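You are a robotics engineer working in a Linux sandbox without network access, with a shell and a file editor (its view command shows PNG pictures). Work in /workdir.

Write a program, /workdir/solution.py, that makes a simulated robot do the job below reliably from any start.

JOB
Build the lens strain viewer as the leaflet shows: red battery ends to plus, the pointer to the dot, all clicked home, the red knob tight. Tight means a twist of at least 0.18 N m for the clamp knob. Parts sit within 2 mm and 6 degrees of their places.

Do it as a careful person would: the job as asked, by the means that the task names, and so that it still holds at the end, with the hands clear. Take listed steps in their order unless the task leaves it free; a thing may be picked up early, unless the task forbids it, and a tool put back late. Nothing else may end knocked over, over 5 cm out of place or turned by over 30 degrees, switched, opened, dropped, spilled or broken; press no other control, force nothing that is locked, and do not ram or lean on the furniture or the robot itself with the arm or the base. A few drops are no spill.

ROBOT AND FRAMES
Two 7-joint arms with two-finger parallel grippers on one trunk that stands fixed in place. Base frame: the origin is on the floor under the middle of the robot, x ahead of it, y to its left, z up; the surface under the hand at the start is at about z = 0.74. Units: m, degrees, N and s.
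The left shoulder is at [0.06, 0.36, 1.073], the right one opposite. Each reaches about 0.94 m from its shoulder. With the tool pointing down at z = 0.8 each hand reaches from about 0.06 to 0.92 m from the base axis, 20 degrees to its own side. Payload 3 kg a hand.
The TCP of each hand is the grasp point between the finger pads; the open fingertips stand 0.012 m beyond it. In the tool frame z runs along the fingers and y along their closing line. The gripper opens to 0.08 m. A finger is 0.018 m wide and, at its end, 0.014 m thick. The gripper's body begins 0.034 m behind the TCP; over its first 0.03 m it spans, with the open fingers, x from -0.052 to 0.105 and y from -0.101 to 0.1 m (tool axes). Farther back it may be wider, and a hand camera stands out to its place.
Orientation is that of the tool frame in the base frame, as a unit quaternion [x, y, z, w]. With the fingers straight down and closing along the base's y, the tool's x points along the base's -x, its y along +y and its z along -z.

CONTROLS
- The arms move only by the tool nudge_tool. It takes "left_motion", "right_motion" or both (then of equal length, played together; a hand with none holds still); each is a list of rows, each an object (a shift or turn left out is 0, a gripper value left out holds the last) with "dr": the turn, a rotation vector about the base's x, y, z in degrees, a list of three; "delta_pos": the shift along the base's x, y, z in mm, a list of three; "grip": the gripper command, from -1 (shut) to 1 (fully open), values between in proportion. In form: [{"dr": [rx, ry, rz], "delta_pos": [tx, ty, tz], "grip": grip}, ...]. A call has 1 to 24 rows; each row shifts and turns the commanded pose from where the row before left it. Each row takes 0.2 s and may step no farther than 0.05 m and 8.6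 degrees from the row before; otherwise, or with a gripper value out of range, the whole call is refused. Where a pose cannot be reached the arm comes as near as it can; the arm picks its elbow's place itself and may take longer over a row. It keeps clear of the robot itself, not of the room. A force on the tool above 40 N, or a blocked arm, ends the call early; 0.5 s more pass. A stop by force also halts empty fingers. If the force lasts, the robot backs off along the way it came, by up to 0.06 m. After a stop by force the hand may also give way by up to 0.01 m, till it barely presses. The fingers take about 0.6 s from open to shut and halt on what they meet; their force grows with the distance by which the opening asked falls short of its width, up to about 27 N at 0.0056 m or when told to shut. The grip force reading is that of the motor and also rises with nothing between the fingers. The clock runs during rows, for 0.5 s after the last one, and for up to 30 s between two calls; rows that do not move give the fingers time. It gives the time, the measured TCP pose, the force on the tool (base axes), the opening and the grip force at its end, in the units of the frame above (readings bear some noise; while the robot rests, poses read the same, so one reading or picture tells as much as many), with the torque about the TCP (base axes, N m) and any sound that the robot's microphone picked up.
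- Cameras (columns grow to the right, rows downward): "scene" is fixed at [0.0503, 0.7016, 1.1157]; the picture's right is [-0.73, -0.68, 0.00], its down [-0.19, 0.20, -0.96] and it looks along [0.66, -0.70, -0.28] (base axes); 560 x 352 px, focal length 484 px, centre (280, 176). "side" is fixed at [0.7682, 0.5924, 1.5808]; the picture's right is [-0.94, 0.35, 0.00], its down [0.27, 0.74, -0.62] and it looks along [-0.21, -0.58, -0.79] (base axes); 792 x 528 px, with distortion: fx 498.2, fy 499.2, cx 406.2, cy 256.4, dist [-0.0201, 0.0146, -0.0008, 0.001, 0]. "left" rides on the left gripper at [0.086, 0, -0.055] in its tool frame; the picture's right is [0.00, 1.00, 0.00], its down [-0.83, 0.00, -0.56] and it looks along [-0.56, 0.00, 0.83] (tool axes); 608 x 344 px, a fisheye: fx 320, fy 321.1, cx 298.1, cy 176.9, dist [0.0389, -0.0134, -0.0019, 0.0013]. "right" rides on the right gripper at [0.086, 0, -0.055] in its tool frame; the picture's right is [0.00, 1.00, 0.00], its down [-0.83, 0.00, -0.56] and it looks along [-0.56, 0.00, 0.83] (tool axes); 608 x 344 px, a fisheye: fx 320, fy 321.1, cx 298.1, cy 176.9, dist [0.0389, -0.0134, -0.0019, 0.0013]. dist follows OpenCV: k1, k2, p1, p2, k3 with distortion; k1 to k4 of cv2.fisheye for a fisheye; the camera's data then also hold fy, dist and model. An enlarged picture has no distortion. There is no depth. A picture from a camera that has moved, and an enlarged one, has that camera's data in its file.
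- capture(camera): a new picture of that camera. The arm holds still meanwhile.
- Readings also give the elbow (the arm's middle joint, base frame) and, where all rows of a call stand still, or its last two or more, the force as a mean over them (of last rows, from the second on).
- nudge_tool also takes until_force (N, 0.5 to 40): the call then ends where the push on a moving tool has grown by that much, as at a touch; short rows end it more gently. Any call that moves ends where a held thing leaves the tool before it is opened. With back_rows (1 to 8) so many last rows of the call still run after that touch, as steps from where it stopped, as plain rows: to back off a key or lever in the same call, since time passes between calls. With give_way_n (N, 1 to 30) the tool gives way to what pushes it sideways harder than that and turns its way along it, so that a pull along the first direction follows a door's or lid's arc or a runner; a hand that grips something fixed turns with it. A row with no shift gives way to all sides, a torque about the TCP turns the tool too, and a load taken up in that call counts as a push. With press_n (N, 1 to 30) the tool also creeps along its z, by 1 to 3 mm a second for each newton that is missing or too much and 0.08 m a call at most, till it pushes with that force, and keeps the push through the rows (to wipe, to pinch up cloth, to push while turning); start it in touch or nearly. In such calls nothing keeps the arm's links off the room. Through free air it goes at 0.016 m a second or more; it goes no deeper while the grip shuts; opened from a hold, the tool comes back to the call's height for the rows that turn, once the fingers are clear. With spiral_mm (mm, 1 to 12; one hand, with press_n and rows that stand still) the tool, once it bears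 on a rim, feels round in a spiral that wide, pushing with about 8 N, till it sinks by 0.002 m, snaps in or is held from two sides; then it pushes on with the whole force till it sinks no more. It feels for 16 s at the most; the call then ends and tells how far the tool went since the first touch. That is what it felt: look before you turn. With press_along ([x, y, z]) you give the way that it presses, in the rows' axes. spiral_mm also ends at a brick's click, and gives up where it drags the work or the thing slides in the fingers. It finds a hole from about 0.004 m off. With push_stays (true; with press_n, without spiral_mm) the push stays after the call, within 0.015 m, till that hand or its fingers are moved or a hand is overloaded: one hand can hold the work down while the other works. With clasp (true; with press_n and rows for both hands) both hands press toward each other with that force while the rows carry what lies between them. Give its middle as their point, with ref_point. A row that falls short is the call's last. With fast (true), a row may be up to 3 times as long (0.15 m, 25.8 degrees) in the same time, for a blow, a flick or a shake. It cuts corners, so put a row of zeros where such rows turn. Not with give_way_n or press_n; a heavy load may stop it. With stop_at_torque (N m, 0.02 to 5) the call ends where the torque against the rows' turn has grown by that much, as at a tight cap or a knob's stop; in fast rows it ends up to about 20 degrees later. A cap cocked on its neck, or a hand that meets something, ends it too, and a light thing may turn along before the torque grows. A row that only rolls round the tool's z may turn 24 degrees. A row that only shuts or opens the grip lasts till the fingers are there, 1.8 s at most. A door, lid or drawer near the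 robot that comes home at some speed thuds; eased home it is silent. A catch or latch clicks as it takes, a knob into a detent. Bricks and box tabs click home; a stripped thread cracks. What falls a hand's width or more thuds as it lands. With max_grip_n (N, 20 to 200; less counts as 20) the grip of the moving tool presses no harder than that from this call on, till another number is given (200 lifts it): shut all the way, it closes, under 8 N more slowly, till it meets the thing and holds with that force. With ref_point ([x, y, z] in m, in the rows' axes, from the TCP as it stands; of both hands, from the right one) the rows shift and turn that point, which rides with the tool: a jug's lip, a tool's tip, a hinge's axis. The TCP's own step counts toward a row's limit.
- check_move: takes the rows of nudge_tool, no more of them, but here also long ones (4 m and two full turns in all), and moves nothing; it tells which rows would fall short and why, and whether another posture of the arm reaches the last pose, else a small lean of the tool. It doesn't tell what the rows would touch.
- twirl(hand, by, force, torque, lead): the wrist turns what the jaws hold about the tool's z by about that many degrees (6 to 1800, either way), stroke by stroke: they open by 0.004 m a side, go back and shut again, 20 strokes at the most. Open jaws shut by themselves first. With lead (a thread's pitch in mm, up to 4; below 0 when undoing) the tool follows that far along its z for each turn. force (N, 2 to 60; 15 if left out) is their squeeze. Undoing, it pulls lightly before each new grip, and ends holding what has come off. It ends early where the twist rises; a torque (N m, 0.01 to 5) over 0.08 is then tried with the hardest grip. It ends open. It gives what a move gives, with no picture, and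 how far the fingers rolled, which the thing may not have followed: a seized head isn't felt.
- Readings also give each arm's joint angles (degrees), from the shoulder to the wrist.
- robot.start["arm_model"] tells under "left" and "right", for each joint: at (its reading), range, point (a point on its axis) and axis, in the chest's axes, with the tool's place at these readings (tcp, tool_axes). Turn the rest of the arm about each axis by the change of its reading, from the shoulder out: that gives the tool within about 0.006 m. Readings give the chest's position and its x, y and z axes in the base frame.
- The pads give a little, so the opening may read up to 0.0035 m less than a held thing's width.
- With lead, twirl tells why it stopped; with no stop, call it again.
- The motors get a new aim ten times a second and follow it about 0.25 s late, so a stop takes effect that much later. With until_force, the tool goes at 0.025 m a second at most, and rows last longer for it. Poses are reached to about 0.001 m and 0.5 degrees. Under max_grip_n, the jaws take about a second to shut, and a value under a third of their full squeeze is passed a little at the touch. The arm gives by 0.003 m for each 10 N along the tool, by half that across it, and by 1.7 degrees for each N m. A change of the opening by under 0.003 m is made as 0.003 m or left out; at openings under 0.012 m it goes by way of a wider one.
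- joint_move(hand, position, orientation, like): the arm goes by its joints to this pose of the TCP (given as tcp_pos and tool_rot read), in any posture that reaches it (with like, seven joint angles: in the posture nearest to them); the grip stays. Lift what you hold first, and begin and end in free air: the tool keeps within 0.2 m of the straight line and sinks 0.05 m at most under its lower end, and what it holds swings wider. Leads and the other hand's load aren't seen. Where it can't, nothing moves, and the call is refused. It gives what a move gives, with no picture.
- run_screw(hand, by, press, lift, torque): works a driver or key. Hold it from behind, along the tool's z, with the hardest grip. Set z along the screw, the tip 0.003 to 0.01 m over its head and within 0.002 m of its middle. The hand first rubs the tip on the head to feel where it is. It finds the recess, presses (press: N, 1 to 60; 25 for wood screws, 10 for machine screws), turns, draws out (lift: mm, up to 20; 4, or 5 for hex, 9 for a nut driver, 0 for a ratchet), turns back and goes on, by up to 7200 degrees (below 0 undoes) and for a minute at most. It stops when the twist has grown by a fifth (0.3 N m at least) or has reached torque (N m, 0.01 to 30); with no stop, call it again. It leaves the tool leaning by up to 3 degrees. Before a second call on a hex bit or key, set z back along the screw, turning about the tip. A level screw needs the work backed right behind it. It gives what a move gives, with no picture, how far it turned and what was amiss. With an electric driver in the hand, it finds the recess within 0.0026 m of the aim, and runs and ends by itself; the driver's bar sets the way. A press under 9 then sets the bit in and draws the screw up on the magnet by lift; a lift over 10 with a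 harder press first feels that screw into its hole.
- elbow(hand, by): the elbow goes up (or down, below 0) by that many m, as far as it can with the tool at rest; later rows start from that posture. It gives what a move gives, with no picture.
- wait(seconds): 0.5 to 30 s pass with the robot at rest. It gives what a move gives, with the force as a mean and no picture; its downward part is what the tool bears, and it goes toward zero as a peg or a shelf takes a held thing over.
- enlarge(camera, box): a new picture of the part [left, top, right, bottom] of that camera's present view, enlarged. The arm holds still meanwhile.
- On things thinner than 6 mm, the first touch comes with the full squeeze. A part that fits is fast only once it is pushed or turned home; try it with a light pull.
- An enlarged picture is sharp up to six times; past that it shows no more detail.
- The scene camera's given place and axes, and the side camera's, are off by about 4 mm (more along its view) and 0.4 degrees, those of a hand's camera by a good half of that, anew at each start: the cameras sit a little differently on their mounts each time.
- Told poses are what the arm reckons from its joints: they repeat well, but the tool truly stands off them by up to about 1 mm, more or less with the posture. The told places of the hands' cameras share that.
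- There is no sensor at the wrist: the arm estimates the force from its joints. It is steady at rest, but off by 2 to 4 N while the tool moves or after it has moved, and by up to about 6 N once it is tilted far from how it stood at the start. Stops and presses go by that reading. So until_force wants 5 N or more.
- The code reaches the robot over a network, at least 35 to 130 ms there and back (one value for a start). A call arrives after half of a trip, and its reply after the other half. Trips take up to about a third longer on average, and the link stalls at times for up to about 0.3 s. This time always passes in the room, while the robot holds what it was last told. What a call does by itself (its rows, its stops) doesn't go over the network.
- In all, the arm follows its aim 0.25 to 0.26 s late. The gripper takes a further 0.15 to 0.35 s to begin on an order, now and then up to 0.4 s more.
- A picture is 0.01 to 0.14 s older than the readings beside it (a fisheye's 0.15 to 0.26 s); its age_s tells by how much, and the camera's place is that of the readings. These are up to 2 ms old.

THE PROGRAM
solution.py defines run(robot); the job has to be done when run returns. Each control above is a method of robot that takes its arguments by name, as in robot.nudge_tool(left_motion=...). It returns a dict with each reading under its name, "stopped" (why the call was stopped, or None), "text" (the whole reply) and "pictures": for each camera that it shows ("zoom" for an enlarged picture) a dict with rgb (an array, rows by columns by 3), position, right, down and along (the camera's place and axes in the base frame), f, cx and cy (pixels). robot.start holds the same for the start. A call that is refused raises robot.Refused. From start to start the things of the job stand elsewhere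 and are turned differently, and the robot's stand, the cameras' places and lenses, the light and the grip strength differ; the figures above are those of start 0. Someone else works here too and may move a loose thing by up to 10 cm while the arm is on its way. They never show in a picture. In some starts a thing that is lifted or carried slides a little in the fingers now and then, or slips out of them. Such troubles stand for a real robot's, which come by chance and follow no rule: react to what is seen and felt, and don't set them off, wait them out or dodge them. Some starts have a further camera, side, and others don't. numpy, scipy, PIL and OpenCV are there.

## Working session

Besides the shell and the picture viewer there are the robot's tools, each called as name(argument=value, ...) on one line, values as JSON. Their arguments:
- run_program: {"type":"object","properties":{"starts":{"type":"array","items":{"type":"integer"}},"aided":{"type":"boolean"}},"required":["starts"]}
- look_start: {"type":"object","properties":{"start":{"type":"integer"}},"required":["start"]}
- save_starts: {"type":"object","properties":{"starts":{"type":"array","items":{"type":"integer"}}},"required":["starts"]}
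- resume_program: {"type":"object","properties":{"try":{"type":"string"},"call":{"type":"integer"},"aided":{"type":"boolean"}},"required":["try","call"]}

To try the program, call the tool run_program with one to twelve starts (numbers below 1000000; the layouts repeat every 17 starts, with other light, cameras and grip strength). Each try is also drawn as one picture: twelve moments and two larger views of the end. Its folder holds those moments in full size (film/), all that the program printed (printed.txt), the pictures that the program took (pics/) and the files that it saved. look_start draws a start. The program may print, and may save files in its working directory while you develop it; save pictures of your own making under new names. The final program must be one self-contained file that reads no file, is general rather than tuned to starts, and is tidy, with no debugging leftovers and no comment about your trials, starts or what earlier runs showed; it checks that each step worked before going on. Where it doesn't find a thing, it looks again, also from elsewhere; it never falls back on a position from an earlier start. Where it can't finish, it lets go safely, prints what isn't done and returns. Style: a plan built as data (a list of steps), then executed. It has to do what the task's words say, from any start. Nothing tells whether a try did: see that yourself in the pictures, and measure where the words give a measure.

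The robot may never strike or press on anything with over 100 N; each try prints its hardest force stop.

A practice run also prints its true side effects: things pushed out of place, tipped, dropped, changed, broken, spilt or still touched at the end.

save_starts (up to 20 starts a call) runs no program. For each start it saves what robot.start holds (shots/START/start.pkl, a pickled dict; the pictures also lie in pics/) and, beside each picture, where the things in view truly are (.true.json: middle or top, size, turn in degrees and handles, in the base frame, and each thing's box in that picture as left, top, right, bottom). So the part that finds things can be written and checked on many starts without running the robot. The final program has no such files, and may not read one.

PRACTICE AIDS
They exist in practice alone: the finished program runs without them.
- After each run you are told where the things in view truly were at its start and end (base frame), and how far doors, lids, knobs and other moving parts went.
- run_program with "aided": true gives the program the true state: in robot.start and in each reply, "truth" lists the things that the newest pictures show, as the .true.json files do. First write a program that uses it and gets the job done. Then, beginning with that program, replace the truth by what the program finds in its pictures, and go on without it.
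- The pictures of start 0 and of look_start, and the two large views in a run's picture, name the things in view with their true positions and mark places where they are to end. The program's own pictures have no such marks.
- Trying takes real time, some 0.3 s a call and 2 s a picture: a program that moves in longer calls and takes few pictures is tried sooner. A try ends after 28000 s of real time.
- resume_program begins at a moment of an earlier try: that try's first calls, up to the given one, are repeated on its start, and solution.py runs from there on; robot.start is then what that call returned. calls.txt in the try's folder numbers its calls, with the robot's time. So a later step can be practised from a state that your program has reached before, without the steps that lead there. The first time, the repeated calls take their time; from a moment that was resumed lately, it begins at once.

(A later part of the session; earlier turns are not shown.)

run_program(starts=[71,76,77,78,79,80,84,68], aided=true)

```text
start 71: the program ran to its end; ended at 704 s after 284 calls; force stops 0; side effects: none; picture: runs/035_start71/film.png
truly, at the start (base frame, m): diffuser cup middle [0.503, -0.243, 0.766], turned 7.0 degrees; teal filter ring middle [0.527, -0.356, 0.756], turned 130.0 degrees; filter arm middle [0.556, 0.378, 0.771], turned -88.0 degrees; yellow filter ring middle [0.44, -0.348, 0.761], turned -22.0 degrees; eyepiece middle [0.462, -0.138, 0.766], turned 30.0 degrees; battery middle [0.681, 0.227, 0.747], turned -77.0 degrees; battery middle [0.543, 0.159, 0.747], turned 164.0 degrees; battery cover middle [0.45, 0.398, 0.761], turned 63.0 degrees; lamp module middle [0.575, -0.049, 0.751], turned 64.0 degrees; square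 column middle [0.556, 0.256, 0.821], turned -88.0 degrees; clamp knob middle [0.366, -0.291, 0.753], turned 108.0 degrees; dimmer knob middle [0.555, -0.188, 0.76], turned 24.0 degrees; left strain viewer parts board middle [0.482, 0.333, 0.755], turned -88.0 degrees; viewer housing middle [0.529, 0.055, 0.764], turned -90.0 degrees; right strain viewer parts board middle [0.499, -0.225, 0.75], turned -90.0 degrees; strain viewer leaflet middle [0.83, 0.136, 0.873], turned -76.0 degrees
truly, at the end (base frame, m): diffuser cup middle [0.503, -0.243, 0.766], turned 7.0 degrees; teal filter ring middle [0.527, -0.356, 0.756], turned 130.0 degrees; filter arm middle [0.556, 0.378, 0.771], turned -88.0 degrees; yellow filter ring middle [0.44, -0.348, 0.761], turned -22.0 degrees; eyepiece middle [0.462, -0.138, 0.766], turned 30.0 degrees; battery middle [0.492, 0.027, 0.766], turned -90.0 degrees; battery middle [0.543, 0.159, 0.747], turned 164.0 degrees; battery cover middle [0.45, 0.398, 0.761], turned 63.0 degrees; lamp module middle [0.575, -0.049, 0.751], turned 64.0 degrees; square column middle [0.556, 0.256, 0.821], turned -88.0 degrees; clamp knob middle [0.366, -0.291, 0.753], turned 108.0 degrees; dimmer knob middle [0.555, -0.188, 0.76], turned 24.0 degrees
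battery 1: it is no longer where it was
battery 1: built in
battery 2: it is no longer where it was
battery 2: it is no longer where it was
battery 2: it is no longer where it was
battery 2: it is no longer where it was
battery 2: it is no longer where it was
battery 2: it is no longer where it was
battery 2: it is no longer where it was
battery 2: it is no longer where it was
Not done: battery 2, cover, dimmer knob, lamp, diffuser cup, teal ring, column, filter arm, clamp knob, yellow ring, eyepiece

start 76: the program ran to its end; ended at 1495 s after 916 calls; force stops 1, the hardest at 40 N; side effects: none; picture: runs/035_start76/film.png
truly, at the start (base frame, m): diffuser cup middle [0.5, -0.227, 0.766], turned -151.0 degrees; teal filter ring middle [0.678, -0.386, 0.758], turned 148.0 degrees; filter arm middle [0.653, 0.304, 0.771], turned -90.0 degrees; yellow filter ring middle [0.496, -0.341, 0.761], turned 0.0 degrees; eyepiece middle [0.594, -0.37, 0.766], turned 168.0 degrees; battery middle [0.517, 0.164, 0.759], turned -41.0 degrees; battery middle [0.596, 0.18, 0.759], turned -66.0 degrees; battery cover middle [0.563, 0.311, 0.761], turned -90.0 degrees; lamp module middle [0.772, -0.209, 0.751], turned -159.0 degrees; square column middle [0.649, 0.182, 0.821], turned -90.0 degrees; clamp knob middle [0.602, -0.265, 0.759], turned -118.0 degrees; dimmer knob middle [0.668, -0.253, 0.76], turned -24.0 degrees; right strain viewer parts board middle [0.595, -0.279, 0.75], turned -93.0 degrees; left strain viewer parts board middle [0.579, 0.261, 0.755], turned -90.0 degrees; viewer housing middle [0.629, 0.005, 0.764], turned -90.0 degrees
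truly, at the end (base frame, m): diffuser cup middle [0.656, 0.002, 0.792], turned -148.0 degrees; teal filter ring middle [0.656, 0.003, 0.804], turned 149.0 degrees; filter arm middle [0.655, 0.03, 0.87], turned -90.0 degrees; yellow filter ring middle [0.655, 0.003, 0.87], turned 1.0 degrees; eyepiece middle [0.655, 0.003, 0.886], turned 175.0 degrees; battery middle [0.587, -0.027, 0.767], turned -89.0 degrees; battery middle [0.587, 0.03, 0.766], turned -89.0 degrees; battery cover middle [0.587, 0.002, 0.783], turned -89.0 degrees; lamp module middle [0.655, 0.003, 0.79], turned -89.0 degrees; square column middle [0.654, 0.07, 0.829], turned -180.0 degrees; clamp knob middle [0.654, 0.07, 0.89], turned -133.0 degrees; dimmer knob middle [0.658, -0.064, 0.786], turned -89.0 degrees
battery 1: pressed in fully, but no click was heard
battery 1: it does not sit in its seat
battery 1: it is no longer where it was
battery 1: built in
battery 2: built in
cover: built in
dimmer knob: built in
lamp: built in
diffuser cup: built in
teal ring: built in
column: built in
filter arm: built in
clamp knob: built in
yellow ring: built in
eyepiece: built in

start 77: the program ran to its end; ended at 1021 s after 582 calls; force stops 0; side effects: none; picture: runs/035_start77/film.png
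truly, at the start (base frame, m): diffuser cup middle [0.436, -0.214, 0.766], turned -91.0 degrees; teal filter ring middle [0.454, -0.339, 0.758], turned -135.0 degrees; filter arm middle [0.617, 0.314, 0.771], turned -92.0 degrees; yellow filter ring middle [0.55, -0.387, 0.758], turned -177.0 degrees; eyepiece middle [0.576, -0.187, 0.766], turned -7.0 degrees; battery middle [0.421, 0.364, 0.759], turned 147.0 degrees; battery middle [0.516, 0.182, 0.759], turned -178.0 degrees; battery cover middle [0.526, 0.273, 0.761], turned -101.0 degrees; lamp module middle [0.654, -0.35, 0.763], turned 135.0 degrees; square column middle [0.608, 0.192, 0.821], turned -92.0 degrees; clamp knob middle [0.502, -0.193, 0.759], turned 171.0 degrees; dimmer knob middle [0.651, -0.213, 0.76], turned -105.0 degrees; left strain viewer parts board middle [0.541, 0.274, 0.755], turned -92.0 degrees; right strain viewer parts board middle [0.55, -0.254, 0.75], turned -91.0 degrees; viewer housing middle [0.579, 0.005, 0.764], turned -90.0 degrees; strain viewer leaflet middle [0.882, -0.069, 0.873], turned -106.0 degrees
truly, at the end (base frame, m): diffuser cup middle [0.608, 0.003, 0.792], turned -90.0 degrees; teal filter ring middle [0.608, 0.004, 0.804], turned -137.0 degrees; filter arm middle [0.608, 0.031, 0.87], turned -91.0 degrees; yellow filter ring middle [0.608, 0.004, 0.87], turned 137.0 degrees; eyepiece middle [0.608, 0.004, 0.886], turned -2.0 degrees; battery middle [0.539, -0.024, 0.767], turned -91.0 degrees; battery middle [0.54, 0.034, 0.766], turned -91.0 degrees; battery cover middle [0.54, 0.005, 0.783], turned -91.0 degrees; lamp module middle [0.608, 0.003, 0.791], turned 89.0 degrees; square column middle [0.609, 0.071, 0.829], turned -91.0 degrees;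 clamp knob middle [0.609, 0.071, 0.89], turned 180.0 degrees; dimmer knob middle [0.608, -0.063, 0.786], turned -91.0 degrees
battery 1: the left arm was stopped: stopped in row 2 (left hand): the held thing left the tool; the commanded pose is now the measured one
battery 1: built in
battery 2: built in
cover: built in
dimmer knob: built in
lamp: built in
diffuser cup: built in
teal ring: built in
column: built in
filter arm: built in
clamp knob: built in
yellow ring: built in
eyepiece: built in

start 78: the program ran to its end; ended at 522 s after 282 calls; force stops 0; side effects: none; picture: runs/035_start78/film.png
truly, at the start (base frame, m): diffuser cup middle [0.358, -0.37, 0.76], turned 88.0 degrees; teal filter ring middle [0.38, -0.442, 0.758], turned 70.0 degrees; filter arm middle [0.561, 0.255, 0.771], turned -92.0 degrees; yellow filter ring middle [0.621, -0.404, 0.761], turned 4.0 degrees; eyepiece middle [0.521, -0.413, 0.766], turned -16.0 degrees; battery middle [0.378, 0.18, 0.759], turned 43.0 degrees; battery middle [0.461, 0.093, 0.759], turned 147.0 degrees; battery cover middle [0.472, 0.266, 0.761], turned -92.0 degrees; lamp module middle [0.487, -0.199, 0.753], turned 31.0 degrees; square column middle [0.553, 0.134, 0.821], turned -92.0 degrees; clamp knob middle [0.405, -0.242, 0.75], turned 4.0 degrees; dimmer knob middle [0.485, -0.504, 0.76], turned 60.0 degrees; right strain viewer parts board middle [0.503, -0.381, 0.75], turned -91.0 degrees; viewer housing middle [0.529, -0.095, 0.764], turned -90.0 degrees; left strain viewer parts board middle [0.485, 0.216, 0.755], turned -92.0 degrees
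truly, at the end (base frame, m): diffuser cup middle [0.358, -0.37, 0.76], turned 88.0 degrees; teal filter ring middle [0.38, -0.442, 0.758], turned 70.0 degrees; filter arm middle [0.561, 0.255, 0.771], turned -92.0 degrees; yellow filter ring middle [0.621, -0.404, 0.761], turned 4.0 degrees; eyepiece middle [0.521, -0.413, 0.766], turned -16.0 degrees; battery middle [0.49, -0.067, 0.766], turned -89.0 degrees; battery middle [0.491, -0.124, 0.766], turned -90.0 degrees; battery cover middle [0.491, -0.096, 0.783], turned -90.0 degrees; lamp module middle [0.487, -0.2, 0.753], turned 31.0 degrees; square column middle [0.553, 0.134, 0.821], turned -92.0 degrees; clamp knob middle [0.405, -0.242, 0.75], turned 4.0 degrees; dimmer knob middle [0.485, -0.504, 0.76], turned 60.0 degrees
battery 1: built in
battery 2: built in
cover: built in
dimmer knob: no hand can get at it
dimmer knob: no hand can get at it
dimmer knob: no hand can get at it
dimmer knob: no hand can get at it
dimmer knob: no hand can get at it
dimmer knob: no hand can get at it
dimmer knob: no hand can get at it
dimmer knob: no hand can get at it
Not done: dimmer knob, lamp, diffuser cup, teal ring, column, filter arm, clamp knob, yellow ring, eyepiece

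start 79: the program ran to its end; ended at 989 s after 599 calls; force stops 0; side effects: none; picture: runs/035_start79/film.png
truly, at the start (base frame, m): diffuser cup middle [0.637, -0.206, 0.766], turned -147.0 degrees; teal filter ring middle [0.541, -0.228, 0.758], turned 174.0 degrees; filter arm middle [0.64, 0.332, 0.771], turned -84.0 degrees; yellow filter ring middle [0.683, -0.327, 0.761], turned -122.0 degrees; eyepiece middle [0.534, -0.379, 0.766], turned -163.0 degrees; battery middle [0.541, 0.386, 0.759], turned 9.0 degrees; battery middle [0.703, 0.159, 0.755], turned -95.0 degrees; battery cover middle [0.48, 0.171, 0.761], turned 173.0 degrees; lamp module middle [0.572, -0.161, 0.763], turned -162.0 degrees; square column middle [0.647, 0.21, 0.821], turned -84.0 degrees; clamp knob middle [0.721, -0.206, 0.759], turned -175.0 degrees; dimmer knob middle [0.647, -0.407, 0.752], turned 178.0 degrees; right strain viewer parts board middle [0.611, -0.269, 0.75], turned -92.0 degrees; left strain viewer parts board middle [0.57, 0.283, 0.755], turned -84.0 degrees; viewer housing middle [0.629, 0.005, 0.764], turned -90.0 degrees
truly, at the end (base frame, m): diffuser cup middle [0.659, 0.006, 0.792], turned -147.0 degrees; teal filter ring middle [0.659, 0.006, 0.804], turned 159.0 degrees; filter arm middle [0.658, 0.033, 0.87], turned -90.0 degrees; yellow filter ring middle [0.659, 0.006, 0.87], turned -123.0 degrees; eyepiece middle [0.659, 0.006, 0.886], turned -163.0 degrees; battery middle [0.591, -0.023, 0.766], turned -90.0 degrees; battery middle [0.591, 0.034, 0.766], turned -90.0 degrees; battery cover middle [0.591, 0.005, 0.783], turned 90.0 degrees; lamp module middle [0.659, 0.005, 0.791], turned -90.0 degrees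; square column middle [0.659, 0.074, 0.829], turned 0.0 degrees; clamp knob middle [0.659, 0.074, 0.89], turned -163.0 degrees; dimmer knob middle [0.661, -0.06, 0.786], turned -90.0 degrees
battery 1: built in
battery 2: built in
cover: built in
dimmer knob: built in
lamp: built in
diffuser cup: built in
teal ring: built in
column: built in
filter arm: built in
clamp knob: built in
yellow ring: built in
eyepiece: built in

start 80: the program ran to its end; ended at 1006 s after 570 calls; force stops 0; side effects: none; picture: runs/035_start80/film.png
truly, at the start (base frame, m): diffuser cup middle [0.586, -0.086, 0.762], turned 61.0 degrees; teal filter ring middle [0.648, -0.248, 0.758], turned 133.0 degrees; filter arm middle [0.609, 0.369, 0.771], turned -102.0 degrees; yellow filter ring middle [0.546, -0.18, 0.761], turned -90.0 degrees; eyepiece middle [0.409, -0.268, 0.76], turned -22.0 degrees; battery middle [0.442, 0.435, 0.759], turned 14.0 degrees; battery middle [0.456, 0.237, 0.759], turned -52.0 degrees; battery cover middle [0.522, 0.395, 0.761], turned -102.0 degrees; lamp module middle [0.478, -0.249, 0.763], turned -116.0 degrees; square column middle [0.579, 0.25, 0.821], turned -102.0 degrees; clamp knob middle [0.685, -0.156, 0.75], turned 39.0 degrees; dimmer knob middle [0.432, -0.183, 0.76], turned -72.0 degrees; left strain viewer parts board middle [0.527, 0.343, 0.755], turned -102.0 degrees; right strain viewer parts board middle [0.549, -0.225, 0.75], turned -90.0 degrees; viewer housing middle [0.579, 0.055, 0.764], turned -90.0 degrees; strain viewer leaflet middle [0.897, 0.053, 0.873], turned -74.0 degrees
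truly, at the end (base frame, m): diffuser cup middle [0.609, 0.055, 0.792], turned -2.0 degrees; teal filter ring middle [0.609, 0.056, 0.804], turned 136.0 degrees; filter arm middle [0.61, 0.082, 0.87], turned -90.0 degrees; yellow filter ring middle [0.61, 0.056, 0.87], turned -90.0 degrees; eyepiece middle [0.61, 0.055, 0.886], turned 40.0 degrees; battery middle [0.541, 0.084, 0.767], turned -90.0 degrees; battery middle [0.541, 0.026, 0.766], turned -90.0 degrees; battery cover middle [0.541, 0.055, 0.783], turned -90.0 degrees; lamp module middle [0.609, 0.055, 0.79], turned -90.0 degrees; square column middle [0.609, 0.123, 0.829], turned -180.0 degrees; clamp knob middle [0.609, 0.123, 0.89], turned 82.0 degrees; dimmer knob middle [0.611, -0.011, 0.786], turned -90.0 degrees
battery 1: built in
battery 2: built in
cover: built in
dimmer knob: built in
lamp: built in
diffuser cup: built in
teal ring: built in
column: built in
filter arm: built in
clamp knob: built in
yellow ring: built in
eyepiece: built in

start 84: the program ran to its end; ended at 1146 s after 717 calls; force stops 0; side effects: none; picture: runs/035_start84/film.png
truly, at the start (base frame, m): diffuser cup middle [0.685, -0.373, 0.766], turned 72.0 degrees; teal filter ring middle [0.542, -0.146, 0.758], turned -68.0 degrees; filter arm middle [0.648, 0.316, 0.771], turned -92.0 degrees; yellow filter ring middle [0.543, -0.289, 0.761], turned 55.0 degrees; eyepiece middle [0.608, -0.382, 0.766], turned -123.0 degrees; battery middle [0.548, 0.188, 0.759], turned -11.0 degrees; battery middle [0.467, 0.23, 0.759], turned 159.0 degrees; battery cover middle [0.566, 0.368, 0.761], turned 89.0 degrees; lamp module middle [0.754, -0.27, 0.753], turned -52.0 degrees; square column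 middle [0.639, 0.194, 0.821], turned -92.0 degrees; clamp knob middle [0.465, -0.206, 0.753], turned 127.0 degrees; dimmer knob middle [0.462, -0.273, 0.753], turned -158.0 degrees; left strain viewer parts board middle [0.572, 0.277, 0.755], turned -92.0 degrees; viewer housing middle [0.629, 0.005, 0.764], turned -90.0 degrees; right strain viewer parts board middle [0.599, -0.275, 0.75], turned -90.0 degrees
truly, at the end (base frame, m): diffuser cup middle [0.659, 0.005, 0.792], turned 72.0 degrees; teal filter ring middle [0.659, 0.006, 0.804], turned -115.0 degrees; filter arm middle [0.659, 0.032, 0.87], turned -90.0 degrees; yellow filter ring middle [0.659, 0.005, 0.87], turned 56.0 degrees; eyepiece middle [0.659, 0.005, 0.886], turned -122.0 degrees; battery middle [0.591, -0.024, 0.766], turned -90.0 degrees; battery middle [0.591, 0.033, 0.767], turned -90.0 degrees; battery cover middle [0.591, 0.005, 0.783], turned 90.0 degrees; lamp module middle [0.659, 0.005, 0.791], turned -90.0 degrees; square column middle [0.659, 0.073, 0.829], turned -180.0 degrees; clamp knob middle [0.659, 0.073, 0.89], turned 11.0 degrees; dimmer knob middle [0.662, -0.061, 0.786], turned -90.0 degrees
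battery 1: built in
battery 2: built in
cover: built in
dimmer knob: built in
lamp: joint_move was refused: it found no way there; nothing moved
lamp: built in
diffuser cup: built in
teal ring: built in
column: built in
filter arm: built in
clamp knob: built in
yellow ring: built in
eyepiece: built in

start 68: the program ran to its end; ended at 1238 s after 759 calls; force stops 0; side effects: none; picture: runs/035_start68/film.png
truly, at the start (base frame, m): diffuser cup middle [0.573, -0.337, 0.766], turned 91.0 degrees; teal filter ring middle [0.618, -0.41, 0.757], turned 25.0 degrees; filter arm middle [0.724, 0.327, 0.771], turned -90.0 degrees; yellow filter ring middle [0.768, -0.153, 0.757], turned -171.0 degrees; eyepiece middle [0.738, -0.425, 0.762], turned 6.0 degrees; battery middle [0.496, 0.246, 0.747], turned -68.0 degrees; battery middle [0.527, 0.183, 0.759], turned -126.0 degrees; battery cover middle [0.625, 0.266, 0.761], turned 72.0 degrees; lamp module middle [0.814, -0.254, 0.751], turned -55.0 degrees; square column middle [0.719, 0.205, 0.821], turned -90.0 degrees; clamp knob middle [0.673, -0.139, 0.75], turned 157.0 degrees; dimmer knob middle [0.643, -0.341, 0.76], turned -157.0 degrees; left strain viewer parts board middle [0.649, 0.285, 0.755], turned -90.0 degrees; viewer housing middle [0.679, 0.005, 0.764], turned -90.0 degrees; right strain viewer parts board middle [0.645, -0.278, 0.75], turned -85.0 degrees
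truly, at the end (base frame, m): diffuser cup middle [0.708, 0.007, 0.792], turned 90.0 degrees; teal filter ring middle [0.708, 0.006, 0.804], turned -21.0 degrees; filter arm middle [0.708, 0.034, 0.87], turned -89.0 degrees; yellow filter ring middle [0.708, 0.006, 0.87], turned -150.0 degrees; eyepiece middle [0.708, 0.006, 0.886], turned -156.0 degrees; battery middle [0.64, 0.034, 0.767], turned -89.0 degrees; battery middle [0.641, -0.024, 0.766], turned -89.0 degrees; battery cover middle [0.64, 0.005, 0.783], turned 91.0 degrees; lamp module middle [0.708, 0.007, 0.79], turned 91.0 degrees; square column middle [0.707, 0.074, 0.829], turned -89.0 degrees; clamp knob middle [0.707, 0.074, 0.89], turned 52.0 degrees; dimmer knob middle [0.711, -0.06, 0.786], turned -89.0 degrees
battery 1: built in
battery 2: built in
cover: built in
dimmer knob: built in
lamp: built in
diffuser cup: built in
teal ring: built in
column: built in
filter arm: built in
clamp knob: built in
yellow ring: the right arm was stopped: stopped (right hand): the held thing left the tool; the commanded pose is now the measured one
yellow ring: built in
eyepiece: built in
```

```bash
cd /workdir && python dev/sm.py 035 | cut -c1-170
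```

```text
035_start68 built 12 real  1270
  125 battery| lower False height 9.7 off [0.6 0.2]
  157 cover| inspect cover None 2s MISSING
  251 lamp| choose Moving right 8s price 152 play 18 tilt 30>42 goal [ 717. -267. 768.] tilt 108
  278 lamp| inspect lamp #56,57 1s at [ 712. -268. 764.] tilt 91 yaw -43 | err [-4.2 -4.2 -0.6] true tilt 90 yaw -43
  278 lamp| choose Moving right 4s price 44 play 18 tilt 43>36 goal [ 713. -272. 755.] tilt 12
  309 lamp| choose Moving right 9s price 138 play 18 tilt 48>36 goal [ 717. -277. 766.] tilt 96
  335 lamp| choose Moving right 4s price 47 play 18 tilt 43>36 goal [ 713. -272. 755.] tilt 12
  566 clamp k| choose Moving right 1s price 11 play 18 tilt 7>30 goal [ 632. -212. 752.] tilt 0
  626 clamp k| fit sits #113 0.99 [-2.3 1.8 -1.2 -1.2 -0.3 -0. ]
  626 clamp k| confirmed at [709. 73. 890.] tilt 0 yaw 0 | err [ 2.1 -1.2 -0.5] true tilt 0 yaw 52
  647 yellow | ! joint_move ['stopped (right hand): the held thing left the tool; the commanded pose is now the measured one']
  647 yellow | ## yellow ring: the right arm was stopped: stopped (right hand): the held thing left the tool; the commanded pose is now the measured one
  697 eyepiec| choose Moving right 1s price 45 play 18 tilt 16>48 goal [ 712. -336. 757.] tilt 18
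035_start71 built 1 real  883
  63 battery| choose Freeing left 13s price 19 play 18 tilt 0>0 goal [680. 459. 747.] tilt 90
  69 battery| fit pick #18 0.00 [ 0. 0. 0. -0. -0. 0.]
  69 battery| ## battery 1: it is no longer where it was
  78 battery| inspect battery 1 None 1s MISSING
  95 battery| choose Freeing left 20s price 28 play 18 tilt 0>0 goal [680. 459. 747.] tilt 90
  110 battery| fit fitted #27 0.23 [-0.3 0. -0.5 -0. 0.1 0. ]
  170 battery| choose Freeing left 20s price 21 play 18 tilt 0>0 goal [660. 459. 748.] tilt 92
  176 battery| fit pick #37 0.00 [0. 0. 0. 0. 0. 0.]
  176 battery| ## battery 2: it is no longer where it was
  185 battery| choose Freeing left 24s price 51 play 18 tilt 0>0 goal [660. 459. 747.] tilt 90
  191 battery| fit pick #40 0.00 [0. 0. 0. 0. 0. 0.]
  191 battery| ## battery 2: it is no longer where it was
  200 battery| choose Freeing left 23s price 81 play 18 tilt 0>0 goal [660. 459. 747.] tilt 91
  206 battery| fit pick #43 0.00 [0. 0. 0. 0. 0. 0.]
  206 battery| ## battery 2: it is no longer where it was
  215 battery| choose Freeing left 23s price 112 play 18 tilt 0>0 goal [660. 459. 747.] tilt 91
  221 battery| fit pick #46 0.00 [0. 0. 0. 0. 0. 0.]
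  221 battery| ## battery 2: it is no longer where it was
  230 battery| choose Freeing left 24s price 141 play 18 tilt 0>0 goal [660. 459. 747.] tilt 91
  236 battery| fit pick #49 0.00 [0. 0. 0. 0. 0. 0.]
  236 battery| ## battery 2: it is no longer where it was
  245 battery| choose Freeing left 27s price 171 play 18 tilt 0>0 goal [660. 459. 747.] tilt 91
  251 battery| fit pick #52 0.00 [0. 0. 0. 0. 0. 0.]
  251 battery| ## battery 2: it is no longer where it was
  260 battery| choose Freeing left 25s price 201 play 18 tilt 0>0 goal [660. 459. 747.] tilt 91
  266 battery| fit pick #55 0.00 [0. 0. 0. 0. 0. 0.]
  266 battery| ## battery 2: it is no longer where it was
  275 battery| choose Freeing left 27s price 232 play 18 tilt 0>0 goal [660. 459. 747.] tilt 90
  281 battery| fit pick #58 0.00 [0. 0. 0. 0. 0. 0.]
  281 battery| ## battery 2: it is no longer where it was
  282 battery| ## Not done: battery 2, cover, dimmer knob, lamp, diffuser cup, teal ring, column, filter arm, clamp knob, yellow ring, eyepiece
035_start76 built 12 real  1906
  89 battery| lower False height 7.8 off [0.1 0.6]
  94 battery| fit fitted #23 0.76 [ 0.5 -0. -0.3 0. -8.9 0.2]
  121 battery| push False steps 14 moved
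  122 battery| fit fitted #26 0.37 [-0.2 -0. -0.4 -0. -0.7 -0. ]
  123 battery| ! nudge_tool ['stopped in row 1 (left hand): the force on the tool passed its limit at 40 N (the readings are from after the stop); the commanded pose is n
  146 battery| push False steps 16 moved
  147 battery| ## battery 1: pressed in fully, but no click was heard
  148 battery| fit sits #27 0.25 [-0.3 -0.4 0.5 -0. -0. -0.8]
  155 battery| fit fit_housing #28,29 0.90 [-3.4 -3.6 0. -0. 0. -0.1]
  155 battery| fit sits #28,29 0.31 [ 0.7 0.4 1.2 0.3 -0. -0. ]
  155 battery| ## battery 1: it does not sit in its seat
  165 battery| inspect battery 1 None 1s MISSING
  174 battery| spot battery 1 [20, 48, 75] #32.. 0s MISSING
  214 battery| spot battery 2 [20] #35.. 6s MISSING
  214 battery| spot battery 2 [48, 75] #35.. 11s MISSING
  226 battery| fit pick #49 0.03 [ 0. -0.1 0.1 -0. -0.1 -0.1]
  226 battery| ## battery 1: it is no longer where it was
  359 battery| push False steps 15 moved
  467 lamp| choose Moving right 12s price 159 play 18 tilt 36>36 goal [ 597. -197. 768.] tilt 108
  502 lamp| inspect lamp #95,96 1s at [ 601. -196. 764.] tilt 90 yaw -44 | err [ 4.1 4.5 -0.6] true tilt 90 yaw 136
  502 lamp| choose Moving right 5s price 48 play 18 tilt 48>36 goal [ 663. -292. 753.] tilt 6
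  537 lamp| choose Moving right 11s price 146 play 18 tilt 36>42 goal [ 657. -287. 767.] tilt 102
  571 lamp| choose Moving right 3s price 36 play 18 tilt 48>36 goal [ 663. -292. 753.] tilt 6
  823 clamp k| fit fitted #146 0.87 [ 0.9 0. 2.9 0. 2.2 -0. ]
  831 clamp k| lower False height 14.6 off [ 0. -0.4]
035_start77 built 12 real  1278
  75 battery| ! nudge_tool ['stopped in row 2 (left hand): the held thing left the tool; the commanded pose is now the measured one']
  75 battery| ## battery 1: the left arm was stopped: stopped in row 2 (left hand): the held thing left the tool; the commanded pose is now the measured one
  115 battery| lower False height 15.6 off [ 0.2 -0.3]
  291 lamp| lower False height 7.0 off [-0.6 0.4]
  314 lamp| push False steps 9 moved
  344 lamp| fit sits #66 1.00 [-0.7 -2.6 1. 0.7 0.3 -0. ]
  344 lamp| confirmed at [609. 5. 789.] tilt 0 yaw -0 | err [ 1.1 2.2 -2.3] true tilt 1 yaw 88
  366 diffuse| fit fitted #71 0.54 [ 1.8 0. 1.6 0. -2.7 0. ]
035_start78 built 3 real  715
  52 | spot dimmer knob [20] #0.. 2s at [ 374. -442. 758.] tilt 116 yaw -1 | err [-111.4 61.9 -1.7] true tilt 0 yaw 60
  128 battery| lower False height 9.9 off [ 0. -0.4]
  142 battery| lower False height 8.6 off [0.2 0.4]
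  152 battery| lower False height 8.0 off [0.1 0.2]
  230 dimmer | inspect dimmer knob #46,47,48 4s at [ 375. -439. 760.] tilt 125 yaw -33 | err [-109.7 65.5 0.2] true tilt 0 yaw 60
  230 dimmer | ## dimmer knob: no hand can get at it
  237 dimmer | inspect dimmer knob #49,50 0s at [ 376. -438. 760.] tilt 126 yaw -33 | err [-109.4 65.5 0.4] true tilt 0 yaw 60
  237 dimmer | ## dimmer knob: no hand can get at it
  244 dimmer | inspect dimmer knob #51,52 0s at [ 375. -438. 760.] tilt 126 yaw -33 | err [-109.8 65.8 0.1] true tilt 0 yaw 60
  244 dimmer | ## dimmer knob: no hand can get at it
  251 dimmer | inspect dimmer knob #53,54 0s at [ 375. -438. 760.] tilt 127 yaw -33 | err [-109.9 66. -0.3] true tilt 0 yaw 60
  251 dimmer | ## dimmer knob: no hand can get at it
  258 dimmer | inspect dimmer knob #55,56 0s at [ 375. -439. 760.] tilt 126 yaw -33 | err [-110. 65.4 -0.1] true tilt 0 yaw 60
  258 dimmer | ## dimmer knob: no hand can get at it
  265 dimmer | inspect dimmer knob #57,58 0s at [ 376. -439. 761.] tilt 125 yaw -32 | err [-109.5 65. 0.6] true tilt 0 yaw 60
  265 dimmer | ## dimmer knob: no hand can get at it
  272 dimmer | inspect dimmer knob #59,60 0s at [ 376. -438. 760.] tilt 126 yaw -32 | err [-109.5 65.8 0.2] true tilt 0 yaw 60
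  272 dimmer | ## dimmer knob: no hand can get at it
  279 dimmer | inspect dimmer knob #61,62 0s at [ 376. -439. 761.] tilt 125 yaw -32 | err [-108.9 65.1 0.7] true tilt 0 yaw 60
  279 dimmer | ## dimmer knob: no hand can get at it
  280 dimmer | ## Not done: dimmer knob, lamp, diffuser cup, teal ring, column, filter arm, clamp knob, yellow ring, eyepiece
035_start79 built 12 real  1169
  122 battery| lower False height 10.5 off [ 0.5 -0.2]
  192 dimmer | choose Moving right 4s price 74 play 18 tilt 0>0 goal [ 601. -283. 764.] tilt 90
  223 dimmer | choose Moving right 3s price 35 play 18 tilt 48>36 goal [ 601. -292. 753.] tilt 6
  342 lamp| confirmed at [659. 6. 789.] tilt 0 yaw -0 | err [ 0.4 0.8 -2.5] true tilt 0 yaw -90
035_start80 built 12 real  1192
  104 battery| choose Freeing left 15s price 9 play 18 tilt 0>0 goal [730. 399. 748.] tilt 88
  160 battery| lower False height 10.3 off [ 0.1 -0.2]
035_start84 built 12 real  1299
  52 | spot lamp [20] #0.. 3s at [ 758. -265. 752.] tilt 91 yaw 47 | err [ 4.3 5. -1.4] true tilt 90 yaw -52
  131 battery| lower False height 9.7 off [-0.1 -0.9]
  202 dimmer | choose Building right 2s price 91 play 5 tilt 26>24 goal [661. -61. 778.] tilt 0
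  247 lamp| choose Moving right 4s price 70 play 18 tilt 0>0 goal [ 655. -277. 765.] tilt 90
  274 lamp| choose Moving right 3s price 34 play 18 tilt 48>36 goal [ 661. -271. 753.] tilt 6
  323 lamp| ## lamp: joint_move was refused: it found no way there; nothing moved
  345 lamp| inspect lamp #60,61 1s at [ 601. -210. 767.] tilt 148 yaw -135 | err [2.8 2.7 4.7] true tilt 32 yaw -44
  345 lamp| choose Moving right 1s price 75 play 18 tilt 16>42 goal [ 641. -244. 765.] tilt 90
  373 lamp| choose Moving right 3s price 36 play 18 tilt 48>36 goal [ 641. -251. 753.] tilt 6
  590 clamp k| choose Moving right 0s price 12 play 18 tilt 39>18 goal [ 601. -211. 752.] tilt 0
```

```bash
cd /workdir && wc -l src/*.py && ls runs | tail -20
```

```text
  255 src/a_geom.py
   68 src/b_models.py
   33 src/c_hand.py
  208 src/d_vision.py
   69 src/e_kinds.py
  262 src/f_find.py
  240 src/g_arm.py
  112 src/h_room.py
  215 src/i_grip.py
  194 src/j_scout.py
  320 src/k_build.py
   37 src/l_plan.py
 2013 total
033_start51
033_start52
033_start53
033_start54
033_start64
033_start65
034_start71
034_start72
034_start73
034_start74
034_start75
034_start76
035_start68
035_start71
035_start76
035_start77
035_start78
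035_start79
035_start80
035_start84
```

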